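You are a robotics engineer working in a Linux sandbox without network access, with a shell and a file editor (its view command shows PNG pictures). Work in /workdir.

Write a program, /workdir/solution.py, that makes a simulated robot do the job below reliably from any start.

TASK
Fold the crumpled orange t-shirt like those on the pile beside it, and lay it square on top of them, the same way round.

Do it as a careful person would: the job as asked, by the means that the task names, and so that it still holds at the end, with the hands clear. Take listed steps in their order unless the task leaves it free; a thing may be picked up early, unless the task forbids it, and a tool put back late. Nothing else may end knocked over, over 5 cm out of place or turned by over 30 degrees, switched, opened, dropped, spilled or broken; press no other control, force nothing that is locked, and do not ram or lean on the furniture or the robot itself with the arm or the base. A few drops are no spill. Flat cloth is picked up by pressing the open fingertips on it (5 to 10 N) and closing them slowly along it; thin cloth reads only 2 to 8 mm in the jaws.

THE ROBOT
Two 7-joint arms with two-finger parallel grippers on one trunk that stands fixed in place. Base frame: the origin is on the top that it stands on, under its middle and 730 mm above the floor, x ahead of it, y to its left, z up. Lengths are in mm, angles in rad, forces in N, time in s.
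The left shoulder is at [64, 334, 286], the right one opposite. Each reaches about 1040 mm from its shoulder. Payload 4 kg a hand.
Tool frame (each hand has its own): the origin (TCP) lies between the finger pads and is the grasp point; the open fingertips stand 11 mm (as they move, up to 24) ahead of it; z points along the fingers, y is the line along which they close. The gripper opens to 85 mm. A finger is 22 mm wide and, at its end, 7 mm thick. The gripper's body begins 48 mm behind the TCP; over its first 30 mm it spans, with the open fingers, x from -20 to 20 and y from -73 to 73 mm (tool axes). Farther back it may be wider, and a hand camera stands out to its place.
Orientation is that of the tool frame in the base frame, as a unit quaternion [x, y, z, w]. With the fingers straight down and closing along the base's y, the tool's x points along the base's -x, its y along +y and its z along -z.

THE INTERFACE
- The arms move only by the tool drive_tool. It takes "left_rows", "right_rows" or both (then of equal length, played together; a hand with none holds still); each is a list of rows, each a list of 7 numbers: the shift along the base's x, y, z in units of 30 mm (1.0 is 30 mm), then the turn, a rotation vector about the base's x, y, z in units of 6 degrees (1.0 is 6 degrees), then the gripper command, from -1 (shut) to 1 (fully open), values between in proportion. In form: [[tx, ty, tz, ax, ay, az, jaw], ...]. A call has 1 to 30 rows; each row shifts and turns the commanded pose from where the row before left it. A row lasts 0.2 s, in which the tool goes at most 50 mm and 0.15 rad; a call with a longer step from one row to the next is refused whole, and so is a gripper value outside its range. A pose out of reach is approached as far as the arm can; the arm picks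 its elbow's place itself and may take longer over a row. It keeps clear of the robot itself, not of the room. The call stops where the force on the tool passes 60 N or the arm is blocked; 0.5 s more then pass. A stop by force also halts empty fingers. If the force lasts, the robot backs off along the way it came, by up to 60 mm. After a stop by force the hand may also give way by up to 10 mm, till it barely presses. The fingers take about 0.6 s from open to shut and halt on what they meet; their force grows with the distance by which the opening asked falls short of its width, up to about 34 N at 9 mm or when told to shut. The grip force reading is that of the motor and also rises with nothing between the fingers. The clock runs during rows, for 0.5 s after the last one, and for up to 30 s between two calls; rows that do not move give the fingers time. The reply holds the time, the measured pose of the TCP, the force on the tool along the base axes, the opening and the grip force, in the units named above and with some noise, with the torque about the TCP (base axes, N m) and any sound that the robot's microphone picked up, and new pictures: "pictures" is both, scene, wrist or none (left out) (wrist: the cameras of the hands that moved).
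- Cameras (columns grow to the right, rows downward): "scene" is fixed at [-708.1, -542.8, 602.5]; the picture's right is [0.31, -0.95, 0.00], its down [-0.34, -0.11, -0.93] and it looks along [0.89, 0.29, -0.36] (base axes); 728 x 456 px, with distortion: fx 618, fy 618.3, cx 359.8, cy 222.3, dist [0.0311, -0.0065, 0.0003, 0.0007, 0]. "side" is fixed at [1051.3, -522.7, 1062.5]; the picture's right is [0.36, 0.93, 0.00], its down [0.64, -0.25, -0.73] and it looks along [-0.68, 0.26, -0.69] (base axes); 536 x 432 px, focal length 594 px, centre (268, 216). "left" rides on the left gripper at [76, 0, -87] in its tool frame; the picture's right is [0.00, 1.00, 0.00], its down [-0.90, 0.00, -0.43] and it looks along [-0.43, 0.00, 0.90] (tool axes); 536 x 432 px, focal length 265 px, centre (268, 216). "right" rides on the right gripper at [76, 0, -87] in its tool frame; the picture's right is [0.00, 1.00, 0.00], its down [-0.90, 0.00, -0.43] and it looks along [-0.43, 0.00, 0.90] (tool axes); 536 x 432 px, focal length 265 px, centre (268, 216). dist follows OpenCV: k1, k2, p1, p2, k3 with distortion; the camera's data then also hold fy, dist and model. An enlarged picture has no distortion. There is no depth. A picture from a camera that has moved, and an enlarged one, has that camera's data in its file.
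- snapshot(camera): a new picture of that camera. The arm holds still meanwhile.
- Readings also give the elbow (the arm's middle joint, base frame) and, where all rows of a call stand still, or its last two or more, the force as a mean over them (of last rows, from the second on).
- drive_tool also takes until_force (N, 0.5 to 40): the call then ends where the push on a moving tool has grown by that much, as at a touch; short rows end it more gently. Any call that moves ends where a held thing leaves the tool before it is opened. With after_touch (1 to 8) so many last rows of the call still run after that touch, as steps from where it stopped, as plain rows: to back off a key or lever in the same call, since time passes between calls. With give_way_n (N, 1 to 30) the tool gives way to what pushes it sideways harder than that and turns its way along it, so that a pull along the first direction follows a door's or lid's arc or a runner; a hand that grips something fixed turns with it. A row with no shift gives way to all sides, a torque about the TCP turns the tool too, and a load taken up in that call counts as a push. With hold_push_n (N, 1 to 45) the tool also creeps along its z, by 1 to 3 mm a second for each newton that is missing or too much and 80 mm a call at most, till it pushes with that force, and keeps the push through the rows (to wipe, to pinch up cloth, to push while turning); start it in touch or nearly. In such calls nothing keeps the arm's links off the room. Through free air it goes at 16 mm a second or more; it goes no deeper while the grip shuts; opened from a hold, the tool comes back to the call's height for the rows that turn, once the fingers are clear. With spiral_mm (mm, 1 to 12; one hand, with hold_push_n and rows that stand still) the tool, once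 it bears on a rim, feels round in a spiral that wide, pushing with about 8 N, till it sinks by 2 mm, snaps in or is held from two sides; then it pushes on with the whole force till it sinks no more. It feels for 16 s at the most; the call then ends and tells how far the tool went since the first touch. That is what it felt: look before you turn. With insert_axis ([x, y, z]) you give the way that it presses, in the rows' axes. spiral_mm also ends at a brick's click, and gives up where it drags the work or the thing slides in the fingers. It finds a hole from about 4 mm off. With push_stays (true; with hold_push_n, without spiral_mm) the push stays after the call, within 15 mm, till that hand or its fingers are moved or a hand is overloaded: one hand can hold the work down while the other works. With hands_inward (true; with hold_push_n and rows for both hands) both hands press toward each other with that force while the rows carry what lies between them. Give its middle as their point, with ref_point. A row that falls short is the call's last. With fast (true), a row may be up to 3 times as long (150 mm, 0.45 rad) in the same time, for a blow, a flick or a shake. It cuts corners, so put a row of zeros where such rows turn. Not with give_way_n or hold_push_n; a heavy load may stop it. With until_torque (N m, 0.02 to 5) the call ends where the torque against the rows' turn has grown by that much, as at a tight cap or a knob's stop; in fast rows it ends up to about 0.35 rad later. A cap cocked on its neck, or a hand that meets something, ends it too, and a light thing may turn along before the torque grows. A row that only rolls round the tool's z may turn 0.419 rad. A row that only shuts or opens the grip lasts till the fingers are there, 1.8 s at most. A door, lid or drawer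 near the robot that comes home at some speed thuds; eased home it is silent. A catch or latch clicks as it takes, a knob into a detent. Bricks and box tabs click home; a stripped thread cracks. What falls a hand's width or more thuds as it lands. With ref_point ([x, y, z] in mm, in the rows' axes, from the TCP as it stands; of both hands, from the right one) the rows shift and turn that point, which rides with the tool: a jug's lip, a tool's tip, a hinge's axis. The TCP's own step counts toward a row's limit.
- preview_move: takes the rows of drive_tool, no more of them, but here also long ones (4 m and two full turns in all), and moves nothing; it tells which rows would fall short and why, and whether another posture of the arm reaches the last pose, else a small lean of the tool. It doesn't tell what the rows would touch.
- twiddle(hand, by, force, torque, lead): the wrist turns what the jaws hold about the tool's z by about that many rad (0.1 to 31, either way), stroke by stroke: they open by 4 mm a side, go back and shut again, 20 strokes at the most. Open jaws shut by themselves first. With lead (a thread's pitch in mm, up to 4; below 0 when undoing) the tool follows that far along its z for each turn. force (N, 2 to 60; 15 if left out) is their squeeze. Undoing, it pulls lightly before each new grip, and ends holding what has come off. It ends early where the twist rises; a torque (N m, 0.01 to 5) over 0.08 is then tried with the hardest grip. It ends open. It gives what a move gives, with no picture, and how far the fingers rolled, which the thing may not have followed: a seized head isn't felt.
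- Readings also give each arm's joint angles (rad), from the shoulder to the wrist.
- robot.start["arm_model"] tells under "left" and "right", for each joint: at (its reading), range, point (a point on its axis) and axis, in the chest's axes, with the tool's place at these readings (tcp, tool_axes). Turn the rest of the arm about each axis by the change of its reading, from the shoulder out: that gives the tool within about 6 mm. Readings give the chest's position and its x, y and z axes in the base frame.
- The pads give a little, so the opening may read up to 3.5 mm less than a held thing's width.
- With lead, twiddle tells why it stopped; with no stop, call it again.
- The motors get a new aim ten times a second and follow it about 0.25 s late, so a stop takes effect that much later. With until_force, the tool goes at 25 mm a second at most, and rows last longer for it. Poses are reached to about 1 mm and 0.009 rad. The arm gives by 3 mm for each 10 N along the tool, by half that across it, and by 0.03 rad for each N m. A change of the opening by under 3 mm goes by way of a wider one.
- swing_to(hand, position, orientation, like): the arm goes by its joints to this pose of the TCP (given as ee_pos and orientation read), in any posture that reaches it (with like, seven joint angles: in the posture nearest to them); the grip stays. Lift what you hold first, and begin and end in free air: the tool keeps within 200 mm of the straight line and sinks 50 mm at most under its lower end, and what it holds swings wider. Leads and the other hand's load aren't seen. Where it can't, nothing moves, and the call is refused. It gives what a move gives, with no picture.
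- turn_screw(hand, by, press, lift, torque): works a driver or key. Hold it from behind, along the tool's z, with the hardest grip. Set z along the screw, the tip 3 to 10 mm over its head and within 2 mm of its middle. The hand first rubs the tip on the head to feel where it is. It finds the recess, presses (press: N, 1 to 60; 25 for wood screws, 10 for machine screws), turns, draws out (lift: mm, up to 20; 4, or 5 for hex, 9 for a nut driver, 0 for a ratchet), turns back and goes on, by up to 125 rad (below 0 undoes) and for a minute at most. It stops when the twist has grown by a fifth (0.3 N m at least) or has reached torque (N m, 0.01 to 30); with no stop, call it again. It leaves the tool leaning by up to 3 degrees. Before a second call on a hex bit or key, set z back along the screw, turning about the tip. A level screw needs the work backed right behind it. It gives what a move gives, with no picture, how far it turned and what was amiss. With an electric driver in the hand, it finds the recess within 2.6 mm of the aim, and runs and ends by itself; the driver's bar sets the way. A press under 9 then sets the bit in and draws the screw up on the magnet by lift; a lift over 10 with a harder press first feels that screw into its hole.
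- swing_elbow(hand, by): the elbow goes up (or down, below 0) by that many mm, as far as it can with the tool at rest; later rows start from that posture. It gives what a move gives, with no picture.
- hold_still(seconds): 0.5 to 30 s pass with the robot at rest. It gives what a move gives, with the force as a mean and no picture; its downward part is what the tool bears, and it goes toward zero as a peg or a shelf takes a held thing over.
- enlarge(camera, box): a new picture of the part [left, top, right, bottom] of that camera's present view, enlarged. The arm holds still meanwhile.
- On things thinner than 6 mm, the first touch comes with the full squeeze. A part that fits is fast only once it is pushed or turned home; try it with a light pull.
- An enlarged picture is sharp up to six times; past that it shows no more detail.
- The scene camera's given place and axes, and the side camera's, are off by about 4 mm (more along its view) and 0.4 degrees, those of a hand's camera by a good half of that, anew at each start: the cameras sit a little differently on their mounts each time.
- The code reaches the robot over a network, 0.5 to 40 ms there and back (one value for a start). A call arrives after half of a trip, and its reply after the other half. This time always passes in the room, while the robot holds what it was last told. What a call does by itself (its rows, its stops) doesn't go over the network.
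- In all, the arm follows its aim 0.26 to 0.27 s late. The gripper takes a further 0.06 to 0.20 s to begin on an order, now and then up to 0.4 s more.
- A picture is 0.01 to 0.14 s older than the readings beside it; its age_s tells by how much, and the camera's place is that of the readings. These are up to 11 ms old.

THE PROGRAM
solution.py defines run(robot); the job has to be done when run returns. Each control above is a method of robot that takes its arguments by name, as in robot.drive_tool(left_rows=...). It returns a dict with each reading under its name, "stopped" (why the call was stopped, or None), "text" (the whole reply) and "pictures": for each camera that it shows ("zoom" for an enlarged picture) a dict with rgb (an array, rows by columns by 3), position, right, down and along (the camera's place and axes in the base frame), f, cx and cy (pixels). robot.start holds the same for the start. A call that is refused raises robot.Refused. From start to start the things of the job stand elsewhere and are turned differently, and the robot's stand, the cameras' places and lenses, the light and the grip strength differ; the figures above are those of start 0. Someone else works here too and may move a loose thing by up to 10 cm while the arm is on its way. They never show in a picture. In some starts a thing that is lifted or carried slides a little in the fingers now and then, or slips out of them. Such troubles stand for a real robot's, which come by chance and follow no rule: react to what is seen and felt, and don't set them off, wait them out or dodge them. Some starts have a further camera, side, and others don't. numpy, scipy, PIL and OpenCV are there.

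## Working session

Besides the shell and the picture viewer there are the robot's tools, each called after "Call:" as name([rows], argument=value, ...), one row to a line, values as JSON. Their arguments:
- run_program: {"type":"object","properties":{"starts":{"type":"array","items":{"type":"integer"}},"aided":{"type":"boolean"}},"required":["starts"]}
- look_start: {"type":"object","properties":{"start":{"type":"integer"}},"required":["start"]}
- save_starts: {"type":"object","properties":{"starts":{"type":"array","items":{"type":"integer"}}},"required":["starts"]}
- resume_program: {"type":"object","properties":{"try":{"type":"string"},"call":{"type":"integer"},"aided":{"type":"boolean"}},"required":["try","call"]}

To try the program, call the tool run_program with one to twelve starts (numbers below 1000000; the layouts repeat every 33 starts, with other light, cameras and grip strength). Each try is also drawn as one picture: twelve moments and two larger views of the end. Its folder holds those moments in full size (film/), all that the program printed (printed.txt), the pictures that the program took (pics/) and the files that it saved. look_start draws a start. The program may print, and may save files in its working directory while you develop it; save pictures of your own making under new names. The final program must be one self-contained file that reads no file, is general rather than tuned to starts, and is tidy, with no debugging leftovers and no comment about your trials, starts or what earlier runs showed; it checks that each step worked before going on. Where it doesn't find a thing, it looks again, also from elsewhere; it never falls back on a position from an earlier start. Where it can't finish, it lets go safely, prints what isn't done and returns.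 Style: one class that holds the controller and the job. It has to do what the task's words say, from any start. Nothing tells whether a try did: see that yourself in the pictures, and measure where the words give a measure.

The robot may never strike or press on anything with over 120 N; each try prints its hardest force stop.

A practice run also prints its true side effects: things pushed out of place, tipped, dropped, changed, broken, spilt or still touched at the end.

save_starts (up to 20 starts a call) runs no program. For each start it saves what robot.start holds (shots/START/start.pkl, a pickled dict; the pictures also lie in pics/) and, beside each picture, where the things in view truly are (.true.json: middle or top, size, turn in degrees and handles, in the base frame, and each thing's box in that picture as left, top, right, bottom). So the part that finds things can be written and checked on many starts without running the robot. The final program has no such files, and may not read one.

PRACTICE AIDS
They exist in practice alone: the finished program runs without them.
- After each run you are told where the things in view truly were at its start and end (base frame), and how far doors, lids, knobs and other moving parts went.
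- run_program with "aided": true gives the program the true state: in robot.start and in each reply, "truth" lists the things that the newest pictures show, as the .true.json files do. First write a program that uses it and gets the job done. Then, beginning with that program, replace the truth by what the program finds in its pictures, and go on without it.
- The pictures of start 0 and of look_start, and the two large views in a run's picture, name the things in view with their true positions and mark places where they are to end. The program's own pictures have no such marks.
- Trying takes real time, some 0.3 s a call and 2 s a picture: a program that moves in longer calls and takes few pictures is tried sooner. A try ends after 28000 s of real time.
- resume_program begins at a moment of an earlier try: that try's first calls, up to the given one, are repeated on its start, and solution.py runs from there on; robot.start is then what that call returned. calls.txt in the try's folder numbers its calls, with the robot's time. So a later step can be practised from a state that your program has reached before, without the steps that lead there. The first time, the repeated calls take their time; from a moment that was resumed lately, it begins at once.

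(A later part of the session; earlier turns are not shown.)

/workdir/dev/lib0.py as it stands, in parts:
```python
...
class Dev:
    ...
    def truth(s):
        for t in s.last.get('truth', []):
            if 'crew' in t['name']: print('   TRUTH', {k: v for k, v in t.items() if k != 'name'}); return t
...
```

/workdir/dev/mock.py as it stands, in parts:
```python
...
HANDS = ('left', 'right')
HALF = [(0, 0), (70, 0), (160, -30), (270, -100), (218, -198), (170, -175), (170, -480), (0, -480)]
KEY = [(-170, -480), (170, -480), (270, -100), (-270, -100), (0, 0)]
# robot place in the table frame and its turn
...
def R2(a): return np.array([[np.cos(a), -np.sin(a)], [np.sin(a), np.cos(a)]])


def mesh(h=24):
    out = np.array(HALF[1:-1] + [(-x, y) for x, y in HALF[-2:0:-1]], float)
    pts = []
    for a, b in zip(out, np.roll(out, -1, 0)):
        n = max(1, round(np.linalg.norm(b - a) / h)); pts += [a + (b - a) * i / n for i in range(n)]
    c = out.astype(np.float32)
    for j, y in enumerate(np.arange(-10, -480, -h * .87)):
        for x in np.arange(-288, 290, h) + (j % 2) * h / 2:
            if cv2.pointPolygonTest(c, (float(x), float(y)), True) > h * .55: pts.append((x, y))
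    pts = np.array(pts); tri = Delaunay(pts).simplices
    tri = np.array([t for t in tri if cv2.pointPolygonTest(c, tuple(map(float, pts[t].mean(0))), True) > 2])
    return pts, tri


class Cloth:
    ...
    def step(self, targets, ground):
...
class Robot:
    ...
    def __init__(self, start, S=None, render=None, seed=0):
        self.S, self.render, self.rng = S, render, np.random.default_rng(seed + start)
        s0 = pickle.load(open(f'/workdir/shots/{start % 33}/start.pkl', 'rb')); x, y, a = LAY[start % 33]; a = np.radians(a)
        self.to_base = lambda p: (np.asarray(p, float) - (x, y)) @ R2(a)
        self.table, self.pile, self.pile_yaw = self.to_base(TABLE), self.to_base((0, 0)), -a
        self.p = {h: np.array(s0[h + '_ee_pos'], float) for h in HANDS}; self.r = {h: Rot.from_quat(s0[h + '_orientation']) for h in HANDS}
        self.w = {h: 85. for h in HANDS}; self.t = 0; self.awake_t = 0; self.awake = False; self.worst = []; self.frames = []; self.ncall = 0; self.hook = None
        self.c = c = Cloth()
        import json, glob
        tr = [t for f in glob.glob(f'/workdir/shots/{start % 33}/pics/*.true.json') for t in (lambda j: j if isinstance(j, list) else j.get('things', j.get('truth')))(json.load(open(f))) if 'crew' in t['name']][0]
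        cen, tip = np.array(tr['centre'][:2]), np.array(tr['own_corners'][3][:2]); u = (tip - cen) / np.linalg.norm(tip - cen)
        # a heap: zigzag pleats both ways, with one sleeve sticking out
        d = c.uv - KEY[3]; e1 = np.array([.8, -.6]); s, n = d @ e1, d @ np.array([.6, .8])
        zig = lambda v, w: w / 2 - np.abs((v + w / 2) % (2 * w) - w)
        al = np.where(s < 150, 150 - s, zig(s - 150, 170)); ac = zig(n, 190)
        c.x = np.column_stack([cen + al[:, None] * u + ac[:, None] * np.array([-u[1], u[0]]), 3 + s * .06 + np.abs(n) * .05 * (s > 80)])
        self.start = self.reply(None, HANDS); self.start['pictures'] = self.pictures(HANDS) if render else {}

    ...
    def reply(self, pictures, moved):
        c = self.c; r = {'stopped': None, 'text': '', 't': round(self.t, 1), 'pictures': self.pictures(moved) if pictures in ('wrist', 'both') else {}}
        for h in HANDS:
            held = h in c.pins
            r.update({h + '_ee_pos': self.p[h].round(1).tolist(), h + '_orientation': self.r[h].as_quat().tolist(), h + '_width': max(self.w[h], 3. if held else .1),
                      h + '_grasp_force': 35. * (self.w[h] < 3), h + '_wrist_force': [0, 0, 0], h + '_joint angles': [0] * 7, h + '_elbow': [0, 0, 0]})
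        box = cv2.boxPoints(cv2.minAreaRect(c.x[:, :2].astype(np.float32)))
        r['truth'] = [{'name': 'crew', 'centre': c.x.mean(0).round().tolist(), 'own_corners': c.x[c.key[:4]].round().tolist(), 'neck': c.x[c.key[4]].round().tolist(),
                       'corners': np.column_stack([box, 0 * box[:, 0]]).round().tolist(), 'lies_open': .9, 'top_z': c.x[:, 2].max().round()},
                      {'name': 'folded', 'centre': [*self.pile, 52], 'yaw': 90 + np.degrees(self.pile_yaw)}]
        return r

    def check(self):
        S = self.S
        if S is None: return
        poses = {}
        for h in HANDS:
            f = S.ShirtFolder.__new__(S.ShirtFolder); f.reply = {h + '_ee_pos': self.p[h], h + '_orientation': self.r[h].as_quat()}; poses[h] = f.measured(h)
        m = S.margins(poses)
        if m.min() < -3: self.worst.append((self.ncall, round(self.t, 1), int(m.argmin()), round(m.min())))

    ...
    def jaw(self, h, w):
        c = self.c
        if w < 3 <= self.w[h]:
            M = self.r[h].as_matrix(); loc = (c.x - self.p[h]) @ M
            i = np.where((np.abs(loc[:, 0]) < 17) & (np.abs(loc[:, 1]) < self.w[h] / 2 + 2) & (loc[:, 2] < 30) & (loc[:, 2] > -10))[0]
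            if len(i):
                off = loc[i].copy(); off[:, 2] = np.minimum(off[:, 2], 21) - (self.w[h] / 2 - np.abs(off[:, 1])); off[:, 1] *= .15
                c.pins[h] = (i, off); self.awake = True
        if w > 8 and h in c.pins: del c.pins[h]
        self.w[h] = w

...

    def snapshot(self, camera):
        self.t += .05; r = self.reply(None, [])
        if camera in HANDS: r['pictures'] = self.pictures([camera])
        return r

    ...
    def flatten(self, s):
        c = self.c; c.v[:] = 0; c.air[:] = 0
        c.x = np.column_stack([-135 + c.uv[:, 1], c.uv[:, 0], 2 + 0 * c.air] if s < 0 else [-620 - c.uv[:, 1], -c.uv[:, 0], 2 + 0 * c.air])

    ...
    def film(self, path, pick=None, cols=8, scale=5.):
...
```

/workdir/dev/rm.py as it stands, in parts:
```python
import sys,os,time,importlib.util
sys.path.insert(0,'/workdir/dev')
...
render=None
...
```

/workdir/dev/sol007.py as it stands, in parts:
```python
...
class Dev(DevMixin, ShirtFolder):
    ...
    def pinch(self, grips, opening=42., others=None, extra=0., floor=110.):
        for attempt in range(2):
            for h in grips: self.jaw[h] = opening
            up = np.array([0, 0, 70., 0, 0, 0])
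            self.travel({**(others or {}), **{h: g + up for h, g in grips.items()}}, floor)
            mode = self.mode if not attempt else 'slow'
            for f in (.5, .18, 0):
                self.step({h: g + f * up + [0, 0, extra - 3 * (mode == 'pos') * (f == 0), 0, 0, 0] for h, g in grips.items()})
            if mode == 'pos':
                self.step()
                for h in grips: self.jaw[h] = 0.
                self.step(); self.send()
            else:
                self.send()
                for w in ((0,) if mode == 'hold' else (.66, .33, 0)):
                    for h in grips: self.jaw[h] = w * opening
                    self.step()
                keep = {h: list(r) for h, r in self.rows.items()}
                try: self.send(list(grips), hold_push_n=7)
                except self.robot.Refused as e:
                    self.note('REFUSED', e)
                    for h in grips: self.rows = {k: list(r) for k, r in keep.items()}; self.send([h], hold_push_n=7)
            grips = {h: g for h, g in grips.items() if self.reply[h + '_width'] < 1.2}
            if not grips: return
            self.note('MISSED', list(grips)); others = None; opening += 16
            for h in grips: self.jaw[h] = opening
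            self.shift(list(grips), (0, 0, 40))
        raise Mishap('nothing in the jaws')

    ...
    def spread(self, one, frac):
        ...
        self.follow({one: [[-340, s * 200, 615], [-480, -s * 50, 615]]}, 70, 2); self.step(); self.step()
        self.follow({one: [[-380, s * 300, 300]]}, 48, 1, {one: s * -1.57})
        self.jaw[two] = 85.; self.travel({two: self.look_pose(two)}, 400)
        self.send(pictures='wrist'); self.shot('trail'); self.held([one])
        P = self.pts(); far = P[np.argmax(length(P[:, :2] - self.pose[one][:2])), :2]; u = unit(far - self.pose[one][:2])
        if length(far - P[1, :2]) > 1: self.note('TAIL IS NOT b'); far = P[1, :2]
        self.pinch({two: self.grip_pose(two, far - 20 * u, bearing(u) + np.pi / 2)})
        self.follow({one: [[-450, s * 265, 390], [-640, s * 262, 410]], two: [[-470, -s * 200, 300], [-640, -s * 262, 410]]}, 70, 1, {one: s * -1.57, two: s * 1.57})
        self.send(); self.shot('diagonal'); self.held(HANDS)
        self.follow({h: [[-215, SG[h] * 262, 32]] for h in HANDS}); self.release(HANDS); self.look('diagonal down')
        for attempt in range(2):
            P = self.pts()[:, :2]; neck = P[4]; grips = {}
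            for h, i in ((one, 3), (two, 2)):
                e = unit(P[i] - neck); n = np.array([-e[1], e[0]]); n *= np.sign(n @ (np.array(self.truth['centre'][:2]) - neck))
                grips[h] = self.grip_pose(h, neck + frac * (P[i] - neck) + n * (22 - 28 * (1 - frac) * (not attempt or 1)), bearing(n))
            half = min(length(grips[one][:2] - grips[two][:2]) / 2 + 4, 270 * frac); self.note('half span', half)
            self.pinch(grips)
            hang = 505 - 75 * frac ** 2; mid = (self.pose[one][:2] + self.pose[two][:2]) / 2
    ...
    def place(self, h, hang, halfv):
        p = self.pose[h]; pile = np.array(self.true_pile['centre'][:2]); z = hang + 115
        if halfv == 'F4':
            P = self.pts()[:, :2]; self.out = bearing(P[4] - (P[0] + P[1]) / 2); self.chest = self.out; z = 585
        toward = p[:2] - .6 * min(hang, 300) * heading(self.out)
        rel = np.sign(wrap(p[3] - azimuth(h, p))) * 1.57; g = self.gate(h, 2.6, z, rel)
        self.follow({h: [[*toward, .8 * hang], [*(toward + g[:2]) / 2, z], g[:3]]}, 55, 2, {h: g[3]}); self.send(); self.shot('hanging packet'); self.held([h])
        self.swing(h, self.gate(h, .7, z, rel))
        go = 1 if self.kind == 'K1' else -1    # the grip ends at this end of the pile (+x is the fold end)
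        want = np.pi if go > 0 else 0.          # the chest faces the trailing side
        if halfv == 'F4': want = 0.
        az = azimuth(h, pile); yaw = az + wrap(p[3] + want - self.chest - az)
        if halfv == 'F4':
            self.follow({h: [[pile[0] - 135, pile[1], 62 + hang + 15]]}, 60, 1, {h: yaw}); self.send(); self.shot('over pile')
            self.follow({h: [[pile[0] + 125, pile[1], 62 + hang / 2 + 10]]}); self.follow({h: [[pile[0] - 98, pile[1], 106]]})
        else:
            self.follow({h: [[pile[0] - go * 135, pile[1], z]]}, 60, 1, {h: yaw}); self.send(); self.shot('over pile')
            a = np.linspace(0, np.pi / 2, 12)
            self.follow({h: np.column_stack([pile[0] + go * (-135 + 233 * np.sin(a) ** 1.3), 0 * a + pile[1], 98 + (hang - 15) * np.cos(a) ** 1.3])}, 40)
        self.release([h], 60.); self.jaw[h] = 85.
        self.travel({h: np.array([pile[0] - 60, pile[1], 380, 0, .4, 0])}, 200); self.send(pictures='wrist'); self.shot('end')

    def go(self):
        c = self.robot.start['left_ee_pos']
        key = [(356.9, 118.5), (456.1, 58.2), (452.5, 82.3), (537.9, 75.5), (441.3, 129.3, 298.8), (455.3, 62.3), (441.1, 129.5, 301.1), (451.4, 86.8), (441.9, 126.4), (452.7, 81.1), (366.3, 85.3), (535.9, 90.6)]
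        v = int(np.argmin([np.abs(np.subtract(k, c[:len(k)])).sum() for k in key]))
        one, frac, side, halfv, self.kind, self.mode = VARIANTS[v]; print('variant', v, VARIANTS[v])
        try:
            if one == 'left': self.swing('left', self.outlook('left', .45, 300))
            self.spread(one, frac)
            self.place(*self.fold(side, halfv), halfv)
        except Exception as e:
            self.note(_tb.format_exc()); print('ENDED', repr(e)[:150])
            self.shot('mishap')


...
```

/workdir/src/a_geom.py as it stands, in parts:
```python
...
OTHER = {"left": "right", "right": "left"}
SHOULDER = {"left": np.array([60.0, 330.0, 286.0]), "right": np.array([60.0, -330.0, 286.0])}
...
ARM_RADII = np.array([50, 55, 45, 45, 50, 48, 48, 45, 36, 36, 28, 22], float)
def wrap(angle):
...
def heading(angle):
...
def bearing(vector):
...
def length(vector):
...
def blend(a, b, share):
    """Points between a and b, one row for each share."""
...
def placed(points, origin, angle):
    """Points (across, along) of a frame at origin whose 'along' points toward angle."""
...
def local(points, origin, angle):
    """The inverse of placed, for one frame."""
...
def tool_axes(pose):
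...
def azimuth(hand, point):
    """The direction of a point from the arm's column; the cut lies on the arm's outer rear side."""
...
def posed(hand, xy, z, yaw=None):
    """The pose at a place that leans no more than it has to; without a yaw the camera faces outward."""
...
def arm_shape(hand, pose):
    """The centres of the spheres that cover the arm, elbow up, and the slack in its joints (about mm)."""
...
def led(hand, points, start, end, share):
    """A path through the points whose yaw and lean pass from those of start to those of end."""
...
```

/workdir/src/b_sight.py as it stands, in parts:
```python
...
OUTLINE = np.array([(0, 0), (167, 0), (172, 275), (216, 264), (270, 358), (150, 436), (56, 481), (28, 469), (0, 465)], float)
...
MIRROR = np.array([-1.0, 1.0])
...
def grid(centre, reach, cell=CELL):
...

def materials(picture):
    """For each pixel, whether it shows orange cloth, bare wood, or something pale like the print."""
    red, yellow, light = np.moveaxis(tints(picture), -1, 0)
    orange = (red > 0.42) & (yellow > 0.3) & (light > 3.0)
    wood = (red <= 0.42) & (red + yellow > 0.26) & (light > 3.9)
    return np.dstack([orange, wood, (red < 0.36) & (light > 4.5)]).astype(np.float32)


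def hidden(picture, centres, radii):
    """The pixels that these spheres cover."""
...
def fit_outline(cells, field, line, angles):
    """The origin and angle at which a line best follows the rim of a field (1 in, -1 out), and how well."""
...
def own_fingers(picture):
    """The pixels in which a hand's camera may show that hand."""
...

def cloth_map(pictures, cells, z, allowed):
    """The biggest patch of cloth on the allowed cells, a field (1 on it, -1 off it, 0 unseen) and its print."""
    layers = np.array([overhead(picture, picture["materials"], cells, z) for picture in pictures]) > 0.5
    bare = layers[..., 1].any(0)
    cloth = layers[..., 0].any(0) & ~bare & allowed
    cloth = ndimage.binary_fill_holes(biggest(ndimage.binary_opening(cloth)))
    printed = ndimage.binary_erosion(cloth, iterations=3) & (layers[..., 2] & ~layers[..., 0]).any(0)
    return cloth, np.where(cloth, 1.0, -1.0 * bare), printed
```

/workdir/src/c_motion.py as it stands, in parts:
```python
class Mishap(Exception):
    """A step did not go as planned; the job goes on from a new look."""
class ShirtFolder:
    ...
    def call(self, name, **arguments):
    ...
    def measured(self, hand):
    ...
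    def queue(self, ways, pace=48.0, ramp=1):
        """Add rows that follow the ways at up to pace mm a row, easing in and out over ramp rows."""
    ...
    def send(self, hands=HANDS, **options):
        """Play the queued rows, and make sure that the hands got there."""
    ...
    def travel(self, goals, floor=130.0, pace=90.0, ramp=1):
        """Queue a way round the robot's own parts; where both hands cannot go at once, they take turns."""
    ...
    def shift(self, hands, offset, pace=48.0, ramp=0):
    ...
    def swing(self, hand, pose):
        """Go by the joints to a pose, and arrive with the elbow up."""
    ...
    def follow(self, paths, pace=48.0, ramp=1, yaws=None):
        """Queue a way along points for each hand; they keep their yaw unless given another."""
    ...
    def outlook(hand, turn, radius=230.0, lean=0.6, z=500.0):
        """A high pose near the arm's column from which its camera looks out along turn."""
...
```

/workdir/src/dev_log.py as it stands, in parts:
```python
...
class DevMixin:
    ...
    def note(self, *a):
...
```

View /workdir/dev/o.png

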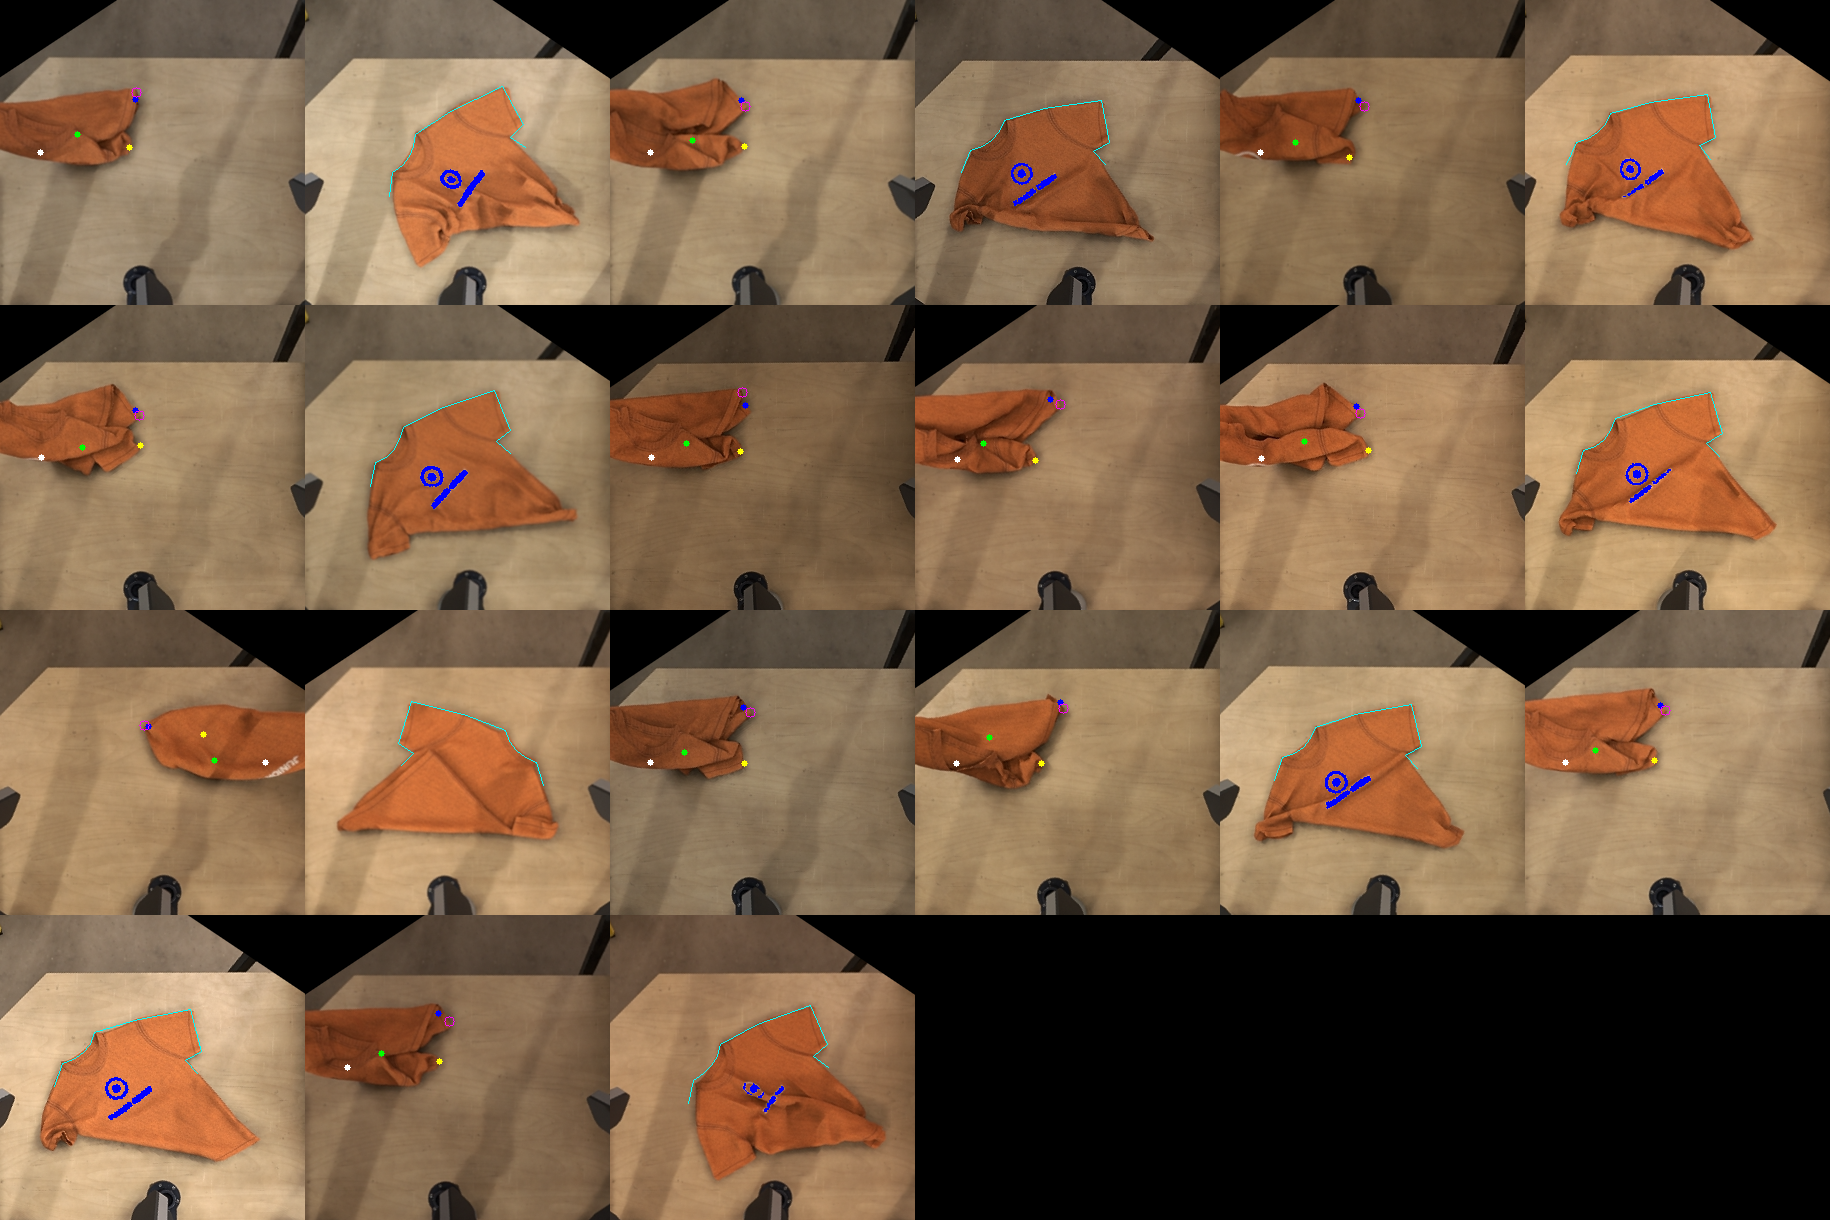

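```bash
cd /workdir && cat > dev/render.py <<'E'
"""Flat-shaded wrist pictures for the mock."""
import numpy as np, cv2
from mock import R2
def render(robot, hand, box=None):
    M = robot.r[hand].as_matrix(); pos = robot.p[hand] + M @ [76, 0, -87]
    right, down, along = M @ [0, 1, 0], M @ [-.903, 0, -.43], M @ [-.43, 0, .903]
    f, cx, cy = 265., 268., 216.
    if box is not None:
        k = 536 / (box[2] - box[0]); f, cx, cy = f * k, (cx - box[0]) * k, (cy - box[1]) * k
    A = np.array([right, down, along])
    def px(P):
        s = (np.asarray(P, float) - pos) @ A.T
        return (np.clip(s[..., :2] / np.maximum(s[..., 2:], 1) * f + [cx, cy], -3000, 3000) * 8).astype(np.int32), s[..., 2]
    v, u = np.mgrid[0:432, 0:536]; ray = along + ((u - cx) / f)[..., None] * right + ((v - cy) / f)[..., None] * down
    P = pos + ray * (-pos[2] / np.minimum(ray[..., 2], -1e-3))[..., None]; T = robot.table; on = ray[..., 2] < -1e-3
    for a, b in zip(T, np.roll(T, -1, 0)): on &= (b - a)[0] * (P[..., 1] - a[1]) - (b - a)[1] * (P[..., 0] - a[0]) < 0
    im = np.where(on[..., None], np.uint8([170, 142, 108]), np.uint8([88, 77, 64])); im = np.ascontiguousarray(im)
    def poly(Q, col):
        q, d = px(Q)
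        if d.min() > 5: cv2.fillConvexPoly(im, cv2.convexHull(q), col, 8, 3)
    W = lambda q, z: np.column_stack([robot.pile + np.array(q, float) @ R2(robot.pile_yaw).T, np.full(len(q), z)])
    c4 = [(122, 107), (122, -107), (-122, -107), (-122, 107)]
    poly(np.vstack([W(c4, 0), W(c4, 58)]), (170, 88, 40)); poly(W(c4, 60), (200, 104, 46))
    ring = np.array([(np.cos(a), np.sin(a)) for a in np.linspace(0, 6.28, 20)])
    for r, col in ((31, (225, 220, 210)), (23, (200, 104, 46)), (11, (225, 220, 210))): poly(W(ring * r + (22, 0), 61), col)
    poly(W([(68, 72), (68, -72), (86, -72), (86, 72)], 61), (225, 205, 190))
    c = robot.c; x = c.x; Tr = c.tri; n = np.cross(x[Tr[:, 1]] - x[Tr[:, 0]], x[Tr[:, 2]] - x[Tr[:, 0]]); front = ((pos - x[Tr[:, 0]]) * n).sum(1) > 0
    q, d = px(x); m = c.uv[Tr].mean(1); white = (np.hypot(m[:, 0], m[:, 1] + 123) < 24) | ((abs(m[:, 0]) < 62) & (abs(m[:, 1] + 173) < 8))
    for i in np.lexsort((x[Tr, 2].mean(1), c.air[Tr].mean(1))):
        if d[Tr[i]].min() > 5: cv2.fillConvexPoly(im, q[Tr[i]], (225, 220, 210) if white[i] and front[i] else (200, 106, 56) if front[i] else (180, 96, 50), 8, 3)
    S = robot.S; pic = dict(rgb=im, position=pos, right=right, down=down, along=along, f=f, cx=cx, cy=cy)
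    o = S.OTHER[hand]; g = S.ShirtFolder.__new__(S.ShirtFolder); g.reply = {o + '_ee_pos': robot.p[o], o + '_orientation': robot.r[o].as_quat()}
    im[S.hidden(pic, S.arm_shape(o, g.measured(o))[0], S.ARM_RADII - 5)] = (150, 148, 146)
    for a, b, r in S.TRUNK: im[S.hidden(pic, S.blend(a, b, np.linspace(0, 1, 25)), [r - 5] * 25)] = (40, 40, 44)
    if box is None: im[S.own_fingers(pic)] = 35
    return pic
E
python3 - <<'E'
import re
s=open('dev/mock.py').read()
s=s.replace("HALF = [(0, 0), (70, 0), (160, -30), (270, -100), (218, -198), (170, -175), (170, -480), (0, -480)]","HALF = [(0, 0), (56, 16), (150, -29), (270, -107), (216, -201), (172, -190), (167, -465), (0, -465)]")
s=s.replace("KEY = [(-170, -480), (170, -480), (270, -100), (-270, -100), (0, 0)]","KEY = [(-167, -465), (167, -465), (270, -107), (-270, -107), (0, 0)]")
s=s.replace("out = np.array(HALF[1:-1] + [(-x, y) for x, y in HALF[-2:0:-1]], float)","out = np.array(HALF[:-1] + [(-x, y) for x, y in HALF[-2:0:-1]], float)")
s=re.sub(r"    def flatten.*?\n\n","",s,flags=re.S)
s=s.replace("self.start = self.reply(None, HANDS); self.start['pictures']","self.start = self.reply(None, HANDS); self.start['pictures']")
s=s.replace("h + '_elbow': [0, 0, 0]}","h + '_elbow': self.elbow(h)}")
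s=s.replace("    def check(self):","""    def elbow(self, h):
        S = self.S; f = S.ShirtFolder.__new__(S.ShirtFolder); f.reply = {h + '_ee_pos': self.p[h], h + '_orientation': self.r[h].as_quat()}
        return S.arm_shape(h, f.measured(h))[0][1].tolist()

    def check(self):""")
s=s.replace("""        if w < 3 <= self.w[h]:
            M = self.r[h].as_matrix(); loc = (c.x - self.p[h]) @ M
            i = np.where((np.abs(loc[:, 0]) < 17) & (np.abs(loc[:, 1]) < self.w[h] / 2 + 2)""","""        if w < 3 <= self.w[h]:
            M = self.r[h].as_matrix(); loc = (c.x - self.p[h]) @ M; self.w[h] = 36
            i = np.where((np.abs(loc[:, 0]) < 17) & (np.abs(loc[:, 1]) < self.w[h] / 2 + 2)""")
open('dev/mock.py','w').write(s)
E
cat > dev/e6.py <<'E'


# rho, closing, opening, inset, hold, laying, half fold, bite, last lean
VARIANTS = [(1.6, 'a', 36, 22, 'S', 'sweep', 'H3', 30, 0.), (1.6, 'b', 36, 22, 'S', 'lean', 'H3low', 30, .6), (1.6, 'c', 28, 17, 'S', 'sweep', 'H2', 40, .6),
            (1.6, 'd', 36, 12, 'S', 'both', 'H2in', 40, 0.), (.8, 'a', 28, 17, 'S', 'lean', 'H3', 40, .6), (.8, 'b', 36, 12, 'S', 'sweep', 'H3low', 24, 0.),
            (.8, 'c', 36, 22, 'C', 'both', 'H3', 30, .6), (0., 'd', 28, 17, 'S', 'both', 'H2', 30, 0.), (0., 'a', 36, 22, 'S', 'plain', 'F4', 30, .6),
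            (2.2, 'b', 28, 10, 'S', 'both', 'H3', 40, 0.), (2.2, 'c', 42, 24, 'S', 'sweep', 'H2in', 30, .6), (2.2, 'a', 36, 22, 'C', 'lean', 'H3low', 40, .6)]
SG = {'left': 1, 'right': -1}
UPPER = np.vstack([[(171, 230)], OUTLINE[2:], OUTLINE[-2:5:-1] * MIRROR, [(-110, 455)]])


def unit(v):
    return v / length(v)


class Dev(DevMixin, ShirtFolder):
    def pts(self):
        return np.array(self.truth['own_corners'] + [self.truth['neck']], float)

    def shot(self, tag):
        self.note('SHOT', tag, self._n)
        for cam in ('scene', 'side'):
            if cam in self.robot.start['pictures']: self.call('snapshot', camera=cam)

    def see(self, hands, z=4.):
        pics = []
        for h in hands:
            p = dict(self.reply['pictures'][h]); o = OTHER[h]
            p['materials'] = materials(p) * ~(own_fingers(p) | hidden(p, arm_shape(o, self.pose[o])[0], ARM_RADII + 5))[..., None]; pics.append(p)
        self.cells = grid((-380, 0), 380)
        self.cloth, self.field, self.printed = cloth_map(pics, self.cells, z, (abs(self.cells[..., 1]) < 390) & (self.cells[..., 0] > -680))

    def edge(self, start, angle, band=15.):
        """How far the cloth reaches from start toward angle."""
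        q = local(self.cells[self.cloth], start, angle); q = q[abs(q[:, 0]) < band]
        return np.median([q[abs(q[:, 0] - k * band * .6) < band * .4, 1].max(initial=0) for k in (-1, 0, 1)])

    def grip_pose(self, h, xy, closing, rel=0., z=21.):
        az = azimuth(h, np.asarray(xy, float)); yaw = az + rel + wrap(2 * (closing + np.pi / 2 - az - rel)) / 2
        if abs(yaw - az) > 2.9: yaw -= np.pi * np.sign(yaw - az)
        return posed(h, xy, z, yaw)

    def pinch(self, grips, opening, draws=None, others=None, floor=110.):
        for attempt in range(2):
            for h in grips: self.jaw[h] = opening
            up = np.array([0, 0, 70., 0, 0, 0])
            self.travel({**(others or {}), **{h: g + up for h, g in grips.items()}}, floor)
            for f in (.5, .18, 0): self.step({h: g + f * up for h, g in grips.items()})
            shares = {'a': (0, .33, .67, 1), 'b': (0, 1, 1, 1), 'c': (0, .2, .4, .6, .8, 1), 'd': (0, .33, .67, 1)}[self.mode]
            for k, s in enumerate(shares):
                for h in grips: self.jaw[h] = max(opening * (1 - s), .85 * (self.mode == 'd'))
                self.step({h: g + [*((draws or {}).get(h, np.zeros(2)) * k / (len(shares) - 1)), -.25 * (k + 1) + .5, 0, 0, 0] for h, g in grips.items()})
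            self.send()
            grips = {h: g for h, g in grips.items() if self.reply[h + '_width'] < 1.6}
            if not grips: return
            self.note('MISSED', list(grips)); others = None; opening += 10
            for h in grips:
                self.jaw[h] = opening
                if draws and h in draws: grips[h] = grips[h] + [*draws[h], 0, 0, 0, 0]
            self.shift(list(grips), (0, 0, 40))
        raise Mishap('nothing in the jaws')

    def release(self, hands, sweeps=None, opening=40.):
        sweeps = sweeps or {}
        self.step()
        for h in hands: self.jaw[h] = 16. if h in sweeps else opening
        self.step()
        if sweeps:
            for k in range(2): self.step({h: self.pose[h] + [*(s / 2), 0, 0, 0, 0] for h, s in sweeps.items()})
        for k in range(2): self.step({h: self.pose[h] + [*(-30 * tool_axes(self.pose[h])[2]), 0, 0, 0] for h in hands})

    def look_pose(self, h):
        return self.outlook(h, -2.55 * SG[h], 310, .55, 470)

    def park(self, h, z=330):
        return posed(h, (-200, 285 * SG[h]), z)

    def look(self, tag, hands=HANDS, z=4.):
        for h in hands: self.jaw[h] = 85.
        self.travel({h: self.look_pose(h) for h in hands}, 130); self.send(pictures='wrist'); self.see(hands, z); self.shot(tag)

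    def held(self, hands):
        for h in hands:
            if self.reply[h + '_width'] < 1.0: raise Mishap('slipped ' + h)

    def gate(self, h, az, z, rel=0.):
        az *= -SG[h]
        return posed(h, SHOULDER[h][:2] + 190 * heading(az), z, az + rel)

    def lay(self, paths, aims, pace=40., ramp=1):
        """Follow the paths and let go; aims: for a hand, the way its edge is to fall."""
        ways, lean = {}, .55 * (self.laying in ('lean', 'both'))
        for h, path in paths.items():
            p = self.pose[h]; s = np.linspace(0, 1, len(path) + 1)
            ways[h] = led(h, np.vstack([p[:3], path]), p, posed(h, path[-1, :2], path[-1, 2], p[3]), s)
            if h in aims: ways[h][:, 4:] -= lean * np.clip((s[:, None] - .5) * 2, 0, 1) * aims[h]; ways[h][:, :2] += 23 * np.sin(lean) * np.clip((s[:, None] - .5) * 2, 0, 1) * aims[h]
        self.queue(ways, pace, ramp)
        self.release(list(paths), {h: a * (44 if self.laying in ('sweep', 'both') else .1) for h, a in aims.items()})

    def arc(self, start, to, height, z=33.):
        s = np.linspace(0, 1, 25)[1:]
        return np.column_stack([blend(start[:2], to, (s + (1 - np.cos(np.pi * s)) / 2) / 2), blend(start[2], z, s) + height * np.sin(np.pi * s) ** .9])

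    def spread(self):
        one, two = 'right', 'left'
        self.swing(two, self.gate(two, 0.9, 450)); self.swing(two, self.gate(two, 2.6, 450))
        self.travel({two: self.park(two, 450)}, 400); self.send()
        self.swing(one, self.outlook(one, .6, 330, .5, 450)); self.call('snapshot', camera=one)
        c, tip = np.array(self.truth['centre'][:2]), self.pts()[3, :2]; u = unit(tip - c)
        g = self.grip_pose(one, tip - 16 * u, bearing(u) + np.pi / 2, 2.6); flip = np.cos(g[3] - bearing(u)) < 0
        yaw = (1.57 if flip else 4.71 - 2 * np.pi * (self.rho > 1.1)) + self.rho; self.note('flip', flip, yaw)
        if not flip and abs(yaw - 3) > 2.7: yaw = np.clip(yaw, .4, 5.6)
        self.pinch({one: g}, 40.)
        p = self.pose[one]; rel = np.clip(yaw - 2.6, -2.2, 2.2); g = self.gate(one, 1.0, 590, np.clip(p[3] - 1, rel - 1.6, rel + 1.6))
        self.follow({one: [[*(c * .6 + .4 * p[:2]), 220], [*(c * .6 + .4 * g[:2]), 480], g[:3]]}, 80, 2, {one: g[3]}); self.send(); self.held([one])
        self.swing(one, self.gate(one, 2.6, 590, rel)); self.shot('gate')
        self.follow({one: [[-320, -190, 615], [-420, 60, 615]]}, 70, 2, {one: yaw}); self.step(); self.step()
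        self.follow({one: [[-410, -310, 310]]}, 48, 1)
        self.jaw[two] = 85.; self.travel({two: self.look_pose(two)}, 400)
        self.send(pictures='wrist'); self.see([two]); self.shot('trail'); self.held([one])
        pts = self.cells[self.cloth]; far = pts[np.argmax(length(pts - self.pose[one][:2]))]; b = self.pts()[1, :2]
        self.note('tail', far, 'error', length(far - b))
        if length(far - b) > 45: far = b; self.note('TAIL BY TRUTH')
        u = unit(unit(far - pts[length(pts - far) < 70].mean(0)) + unit(far - self.pose[one][:2]))
        g = self.grip_pose(two, far - 24 * u, bearing(u) + np.pi / 2, .6); self.pinch({two: g}, float(self.opening))
        yaws = {one: yaw + wrap((1.57 if flip else 4.71) - yaw), two: g[3] + wrap(1.57 - bearing(u))}
        if abs(yaws[one] - 3) > 2.6: yaws[one] = 1.57
        self.follow({one: [[-460, -255, 380], [-600, -245, 400]], two: [[-460, 190, 290], [-600, 245, 400]]}, 70, 1, yaws)
        self.send(); self.shot('diagonal'); self.held(HANDS)
        self.follow({h: [[-500, SG[h] * 245, 318], [-215, SG[h] * 245, 33]] for h in HANDS}); self.release([one]); self.look('diagonal down', [one]); self.held([two])
        o, a, score = fit_outline(self.cells, self.field, UPPER, np.arange(0, 6.28, .13)); P = self.pts()[:, :2]
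        self.note('fit', o, a, score, 'neck', local(P[4], o, a), 'c', local(P[2], o, a), 'hand', local(self.pose[two][:2], o, a), 'print', self.printed.sum())
        if score < .6: raise Mishap('no fit')
        m = np.array([104., 438.]) if self.hold == 'S' else np.array([232., 345.])
        g = self.grip_pose(one, placed([m], o, a)[0], a + np.pi / 2); self.pinch({one: g}, float(self.opening if self.hold == 'C' else max(self.opening, 34)))
        span = length(g[:2] - self.pose[two][:2]); mb = 150.; along = np.sqrt(min(span, length(m - (mb, 14)) + 5) ** 2 - (m[0] - mb) ** 2); self.note('span', span, along)
        xf = -186.; ys = {one: 226 - along, two: 226.}; up = {one: m[0] - 104, two: mb - 104}; mid = (g[:2] + self.pose[two][:2]) / 2
        yaws = {one: g[3] + wrap(-1.57 - a)}
        self.follow({h: [[*((self.pose[h][:2] * .6 + .4 * np.array([-480, ys[h]]))), 250 + up[h] / 2], [-610, ys[h], 420 + up[h]]] for h in HANDS}, 65, 1, yaws)
        self.send(); self.shot('side hold'); self.held(HANDS)
        paths = {}
        for h in HANDS:
            low = 33 + max(up[h] - 14, 0) * .8
            down = np.vstack([blend(self.pose[h][:3], [-505, ys[h], 340 + up[h]], np.linspace(0, 1, 7)[1:]), blend([-505, ys[h], 340 + up[h]], [xf, ys[h], low], np.linspace(0, 1, 19)[1:])])
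            back = max(up[h] - 14, 0) + 6 * (up[h] > 0); t = np.linspace(0, np.pi / 2, 7)[1:]
            paths[h] = np.vstack([down, np.column_stack([xf - back * np.sin(t), 0 * t + ys[h], 33 + (low - 33) * np.cos(t)])])
        self.follow({h: p[:24] for h, p in paths.items()})
        self.lay({h: p[24:] for h, p in paths.items()}, {h: np.array([-1., 0]) for h in HANDS if up[h] > 0}, 30., 0)
        self.look('flat')

    def fold(self):
        line = np.vstack([[(-40, 0)], OUTLINE[1:], OUTLINE[-2:5:-1] * MIRROR])
        o, a, score = fit_outline(self.cells, self.field, line, -1.57 + np.arange(-.3, .31, .06))
        self.note('fit', o, a, score, 'truth', local(self.pts()[:, :2], o, a))
        if score < .45: o, a = np.array([-290., 240.]), -1.57
        W = lambda x, y: placed([(x, y)], o, a)[0]; out = heading(a - np.pi / 2)
        x1 = [-self.edge(W(0, y), a + np.pi / 2) for y in (60, 150, 280, 380)]; self.note('first fold', x1)
        x2 = np.clip([x1[0] + 215, x1[3] + 215], 95, 122) - 2
        yh = -self.edge(W(135, 0), a + np.pi) if self.edge(W(135, 0), a + np.pi) > 0 else 60 - self.edge(W(135, 60), a + np.pi)
        ys = {'left': yh + 20, 'right': 335.}; ex = {h: self.edge(W(0, y), a - np.pi / 2, 10.) for h, y in ys.items()}; self.note('edges', ys, ex)
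        self.pinch({h: self.grip_pose(h, W(ex[h] - self.inset, ys[h]), a + np.pi / 2, .5 * SG[h]) for h in HANDS}, float(self.opening), {h: -out * (self.opening / 2 - 3) for h in HANDS}, floor=150)
        paths = {}
        for h, x in zip(HANDS, x2):
            d = ex[h] - self.inset - self.opening / 2 - x
            paths[h] = self.arc(self.pose[h], W(x - d + 6, ys[h]), max(.7 * d, 30), 33. + 3 * (h == 'right'))
        self.lay(paths, {h: -out for h in HANDS}); self.look('strip')
        e = [(self.edge(W(0, y), a - np.pi / 2), -self.edge(W(0, y), a + np.pi / 2)) for y in (60, 150, 280, 380)]; xc = np.mean(e, 1)
        y0, y1 = 200 - self.edge(W(xc[0], 200), a + np.pi), 200 + self.edge(W(xc[3], 200), a); self.note('strip', e, y0, y1)
        h = 'left'; fwd = heading(a); op = float(max(self.opening, 34)); ins = op / 2 + 4
        if self.half == 'F4':
            self.pinch({h: self.grip_pose(h, W(xc[3], y1 - ins), a, -1.)}, op, {h: -fwd * (op / 2 - 3)}, {'right': self.park('right')})
            self.out, self.chest = a, a
            return h, 465.
        yf = y1 + 16 - 240
        if self.half.startswith('H3'): y, x, xe, sg = y0 + ins, xc[0], xc[3], 1
        else: y, x, xe, sg, h = y1 - ins - 55 * (self.half == 'H2in'), xc[3], xc[0], -1, 'right'
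        self.pinch({h: self.grip_pose(h, W(x, y), a)}, op, {h: sg * fwd * (op / 2 - 3) * (self.half != 'H2in')}, {OTHER[h]: self.park(OTHER[h])})
        d = abs(y + sg * op / 2 * (self.half != 'H2in') - yf)
        self.lay({h: self.arc(self.pose[h], W(xe, yf + sg * (d - 12)), 85 if self.half == 'H3low' else .85 * d, 40.)}, {h: sg * fwd}, 45.)
        self.look('packet', z=10.)
        mid = yf + sg * 110; back = a + np.pi * (sg > 0)
        ends = [mid - sg * self.edge(W(np.mean(xc) + dx, mid), back) for dx in (-55, 0, 55)]; yq = ends[1] + sg * 45
        sides = self.edge(W(0, yq), a - np.pi / 2), -self.edge(W(0, yq), a + np.pi / 2); self.note('packet', ends, sides, 'length', self.edge(W(np.mean(xc), ends[1]), back + np.pi))
        self.out = back + np.clip(np.arctan2(ends[2] - ends[0], 110), -.2, .2); self.chest = self.out + np.pi * (sg < 0)
        h = 'left'; op = self.bite + 14.
        self.pinch({h: self.grip_pose(h, W(np.mean(sides), ends[1] + sg * (self.bite - op / 2)), self.out, -1.4 if sg > 0 else 1.4, 22.)}, op, {h: -heading(self.out) * op / 4}, {'right': self.park('right')})
        return h, 244. - self.bite + 23

    def place(self, h, hang):
        p = self.pose[h]; pile = np.array(self.true_pile['centre'][:2]); z = min(hang + 110, 585)
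        toward = p[:2] - .5 * min(hang, 300) * heading(self.out)
        want = np.pi if self.half != 'F4' else 0.
        az = azimuth(h, pile); yaw = az + wrap(p[3] + want - self.chest - az)
        rel = np.sign(yaw - az) * 1.57; g = self.gate(h, 2.6, z, rel)
        self.follow({h: [[*toward, .8 * hang], [*(toward + g[:2]) / 2, z], g[:3]]}, 55, 2, {h: g[3]})
        self.travel({'right': self.outlook('right', 2.25, 300, 1.0, 330)}, 200)
        self.send(pictures='wrist'); self.shot('hanging packet'); self.held([h])
        self.swing(h, self.gate(h, .7, z, rel)); fwd = np.array([1., 0]); s = np.linspace(0, 1, 25)[1:]
        if self.half == 'F4':
            self.follow({h: [[pile[0] - 140, pile[1], 62 + hang + 15]]}, 60, 1, {h: yaw}); self.send(); self.shot('over pile')
            self.follow({h: [[pile[0] + 122, pile[1], 62 + 235]]}); fwd = -fwd; end = np.array([pile[0] - 122 + 55, pile[1], 62 + 42])
        else:
            self.follow({h: [[pile[0] - 155, pile[1], 62 + hang + 12]]}, 60, 1, {h: yaw}); self.send(); self.shot('over pile')
            end = np.array([pile[0] + 122 - self.bite + 4, pile[1], 62 + 36])
        self.held([h]); self.laying = 'both' if self.last else 'sweep'
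        self.lay({h: blend(self.pose[h][:3], end, s)}, {h: fwd}, 36.); self.jaw[h] = 85.
        self.travel({h: np.array([pile[0] - 60, pile[1], 380, 0, .4, 0])}, 200); self.send(pictures='wrist'); self.shot('end')

    def go(self):
        c = self.robot.start['left_ee_pos']
        key = [(356.9, 118.5), (456.1, 58.2), (452.5, 82.3), (537.9, 75.5), (441.3, 129.3, 298.8), (455.3, 62.3), (441.1, 129.5, 301.1), (451.4, 86.8), (441.9, 126.4), (452.7, 81.1), (366.3, 85.3), (535.9, 90.6)]
        v = int(np.argmin([np.abs(np.subtract(k, c[:len(k)])).sum() for k in key]))
        self.rho, self.mode, self.opening, self.inset, self.hold, self.laying, self.half, self.bite, self.last = VARIANTS[v]; print('variant', v, VARIANTS[v])
        try:
            self.spread()
            self.place(*self.fold())
        except Exception as e:
            self.note(_tb.format_exc()); print('ENDED', repr(e)[:150])
            self.shot('mishap')


def run(robot):
    Dev(robot).go()
E
cat src/a_geom.py src/b_sight.py src/c_motion.py src/dev_log.py dev/e6.py > solution.py
(R=1 python3 dev/rm.py 4 5 8 9 10 12 > /tmp/a.txt 2>&1 &  R=1 python3 dev/rm.py 14 16 20 28 31 32 >/tmp/b.txt 2>&1; wait; cat /tmp/a.txt /tmp/b.txt)
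```

```text
variant 0 (1.6, 'a', 36, 22, 'S', 'sweep', 'H3', 30, 0.0)
ENDED Mishap('no free way for the arms')
start 4: t=87 awake=61 calls=20 wall=5 {(1, 23): -24, (2, 23): -24, (3, 23): -24, (4, 23): -23, (8, 27): -12, (19, 7): -31}
variant 1 (1.6, 'b', 36, 22, 'S', 'lean', 'H3low', 30, 0.6)
ENDED Mishap('no fit')
start 5: t=51 awake=26 calls=11 wall=3 {(1, 23): -10, (2, 23): -10, (3, 23): -10, (4, 23): -10, (8, 27): -12}
variant 2 (1.6, 'c', 28, 17, 'S', 'sweep', 'H2', 40, 0.6)
ENDED Mishap('no fit')
start 8: t=52 awake=26 calls=11 wall=3 {(1, 23): -15, (2, 23): -15, (3, 23): -15, (4, 23): -14, (8, 27): -12}
variant 3 (1.6, 'd', 36, 12, 'S', 'both', 'H2in', 40, 0.0)
ENDED Mishap('no free way for the arms')
start 9: t=87 awake=62 calls=20 wall=5 {(1, 23): -7, (2, 23): -7, (3, 23): -7, (4, 23): -6, (8, 27): -12, (17, 28): -26, (17, 29): -19, (19, 25): -34, (19, 46): -40, (19, 20): -15, (19, 18): -104}
variant 4 (0.8, 'a', 28, 17, 'S', 'lean', 'H3', 40, 0.6)
ENDED Mishap('no fit')
start 10: t=51 awake=25 calls=11 wall=3 {(1, 23): -6, (2, 23): -6, (3, 23): -6, (4, 23): -5, (8, 27): -12}
variant 5 (0.8, 'b', 36, 12, 'S', 'sweep', 'H3low', 24, 0.0)
ENDED Mishap('no fit')
start 12: t=52 awake=26 calls=11 wall=3 {(1, 23): -22, (2, 23): -22, (3, 23): -22, (4, 23): -21, (8, 27): -12}
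variant 6 (0.8, 'c', 36, 22, 'C', 'both', 'H3', 30, 0.6)
ENDED Mishap('no fit')
start 14: t=52 awake=26 calls=11 wall=3 {(1, 23): -16, (2, 23): -16, (3, 23): -16, (4, 23): -15, (8, 27): -12}
variant 7 (0.0, 'd', 28, 17, 'S', 'both', 'H2', 30, 0.0)
ENDED Mishap('no free way for the arms')
start 16: t=88 awake=63 calls=20 wall=6 {(8, 27): -12, (19, 18): -156}
variant 8 (0.0, 'a', 36, 22, 'S', 'plain', 'F4', 30, 0.6)
ENDED Mishap('no fit')
start 20: t=52 awake=25 calls=11 wall=3 {(1, 23): -16, (2, 23): -16, (3, 23): -16, (4, 23): -15, (8, 27): -12}
variant 9 (2.2, 'b', 28, 10, 'S', 'both', 'H3', 40, 0.0)
ENDED Mishap('no fit')
start 28: t=52 awake=26 calls=11 wall=3 {(1, 23): -13, (2, 23): -13, (3, 23): -13, (4, 23): -13, (8, 27): -12}
variant 10 (2.2, 'c', 42, 24, 'S', 'sweep', 'H2in', 30, 0.6)
ENDED Mishap('no free way for the arms')
start 31: t=89 awake=65 calls=20 wall=5 {(8, 27): -12, (19, 25): -18}
variant 11 (2.2, 'a', 36, 22, 'C', 'lean', 'H3low', 40, 0.6)
ENDED Mishap('no free way for the arms')
start 32: t=88 awake=62 calls=20 wall=5 {(8, 27): -12, (17, 27): -4, (17, 28): -33, (19, 7): -41}
```

```bash
cd /workdir && grep -v '^     ' /tmp/mock/4/log.txt | grep -v snapshot | cut -c1-220; grep -h '^fit' /tmp/mock/{5,8,10}/log.txt; python3 - <<'E'
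import cv2,numpy as np
a=cv2.imread('/tmp/mock/4/film.png'); b=cv2.imread('/tmp/mock/5/film.png'); cv2.imwrite('dev/o.png',cv2.resize(np.vstack([a,b]),None,fx=.75,fy=.75,interpolation=cv2.INTER_AREA))
E
```

```text
#1 [0 t=7.4] swing_to n=0 {}
#2 [0 t=12.6] swing_to n=0 {}
#3 [0 t=13.7] drive_tool n=3 {'fast': True}
#4 [0 t=22.5] swing_to n=0 {}
flip True 3.17
#6 [0 t=26.8] drive_tool n=19 {'fast': True}
#7 [0 t=29.5] drive_tool n=11 {'fast': True}
#8 [1 t=34.5] swing_to n=0 {}
SHOT gate 8
#9 [1 t=40.3] drive_tool n=26 {'pictures': 'wrist', 'fast': True}
SHOT trail 9
tail [-415.    32.5] error 2.692582403567252
#10 [2 t=43.6] drive_tool n=14 {'fast': True}
#11 [2 t=46.1] drive_tool n=10 {'fast': True}
SHOT diagonal 11
#12 [3 t=51.7] drive_tool n=23 {'pictures': 'wrist', 'fast': True}
SHOT diagonal down 12
fit [-75.74  96.47] -2.642388131405612 0.8987047529779375 neck [ -2.59 464.14] c [266.94 354.76] hand [197.07  51.16] print 378
#13 [3 t=55.0] drive_tool n=14 {'fast': True}
span 397.8828122009173 395.2147925431314
#14 [3 t=57.7] drive_tool n=11 {'fast': True}
SHOT side hold 14
#15 [4 t=64.7] drive_tool n=30 {'pictures': 'wrist', 'fast': True}
#16 [4 t=65.6] drive_tool n=2 {'pictures': 'wrist', 'fast': True}
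SHOT flat 16
fit [-252.09  245.99] -1.5868875594341971 0.5763938652688829 truth [[ 215.01   57.46]
 [-103.51   25.33]
 [  31.2   292.53]
 [ 267.21  356.33]
 [  -2.5   460.01]]
first fold [np.float64(-95.5224374970327), np.float64(-54.717446108276455), np.float64(-64.02666070177534), np.float64(-65.79661990785989)]
edges {'left': np.float64(53.083171320714186), 'right': 335.0} {'left': np.float64(212.0182059088343), 'right': np.float64(257.5063821479138)}
#17 [4 t=68.9] drive_tool n=14 {'fast': True}
#18 [4 t=73.9] drive_tool n=20 {'pictures': 'wrist', 'fast': True}
SHOT strip 18
strip [(np.float64(156.9448735776243), np.float64(-118.01952462249719)), (np.float64(175.5745886056587), np.float64(-87.09255958605779)), (np.float64(115.99026264753337), np.float64(-74.34717685561333)), (np.float64(126.
#19 [4 t=77.0] drive_tool n=13 {'fast': True}
#20 [5 t=83.6] drive_tool n=28 {'pictures': 'wrist', 'fast': True}
SHOT packet 20
packet [np.float64(203.1472585470387), np.float64(253.78440702200064), np.float64(247.1703575832214)] (np.float64(198.03709230604872), np.float64(-114.3419984119946)) length 230.33226105952804
#21 [5 t=86.7] drive_tool n=13 {'fast': True}
Traceback (most recent call last):
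  File "/workdir/solution.py", line 688, in go
    self.place(*self.fold())
    ~~~~~~~~~~^^^^^^^^^^^^^^
  File "/workdir/solution.py", line 668, in place
    self.travel({'right': self.outlook('right', 2.25, 300, 1.0, 330)}, 200)
    ~~~~~~~~~~~^^^^^^^^^^^^^^^^^^^^^^^^^^^^^^^^^^^^^^^^^^^^^^^^^^^^^^^^^^^^
  File "/workdir/solution.py", line 407, in travel
    raise Mishap("no free way for the arms")
S.Mishap: no free way for the arms

SHOT mishap 21
fit [-122.76  402.45] -1.7171924323587184 0.4546397022902966 neck [ 30.8  361.81] c [ 68.21 156.07] hand [ 68.29 169.22] print 0
fit [ 41.98 242.37] -2.52212377921769 0.5934997698333518 neck [ -1.02 462.51] c [267.6  356.94] hand [151.35 207.7 ] print 0
fit [ 25.85 271.23] -2.1490424268699844 0.5047979817201849 neck [128.88 442.63] c [327.16 268.73] hand [187.36 153.6 ] print 97
```

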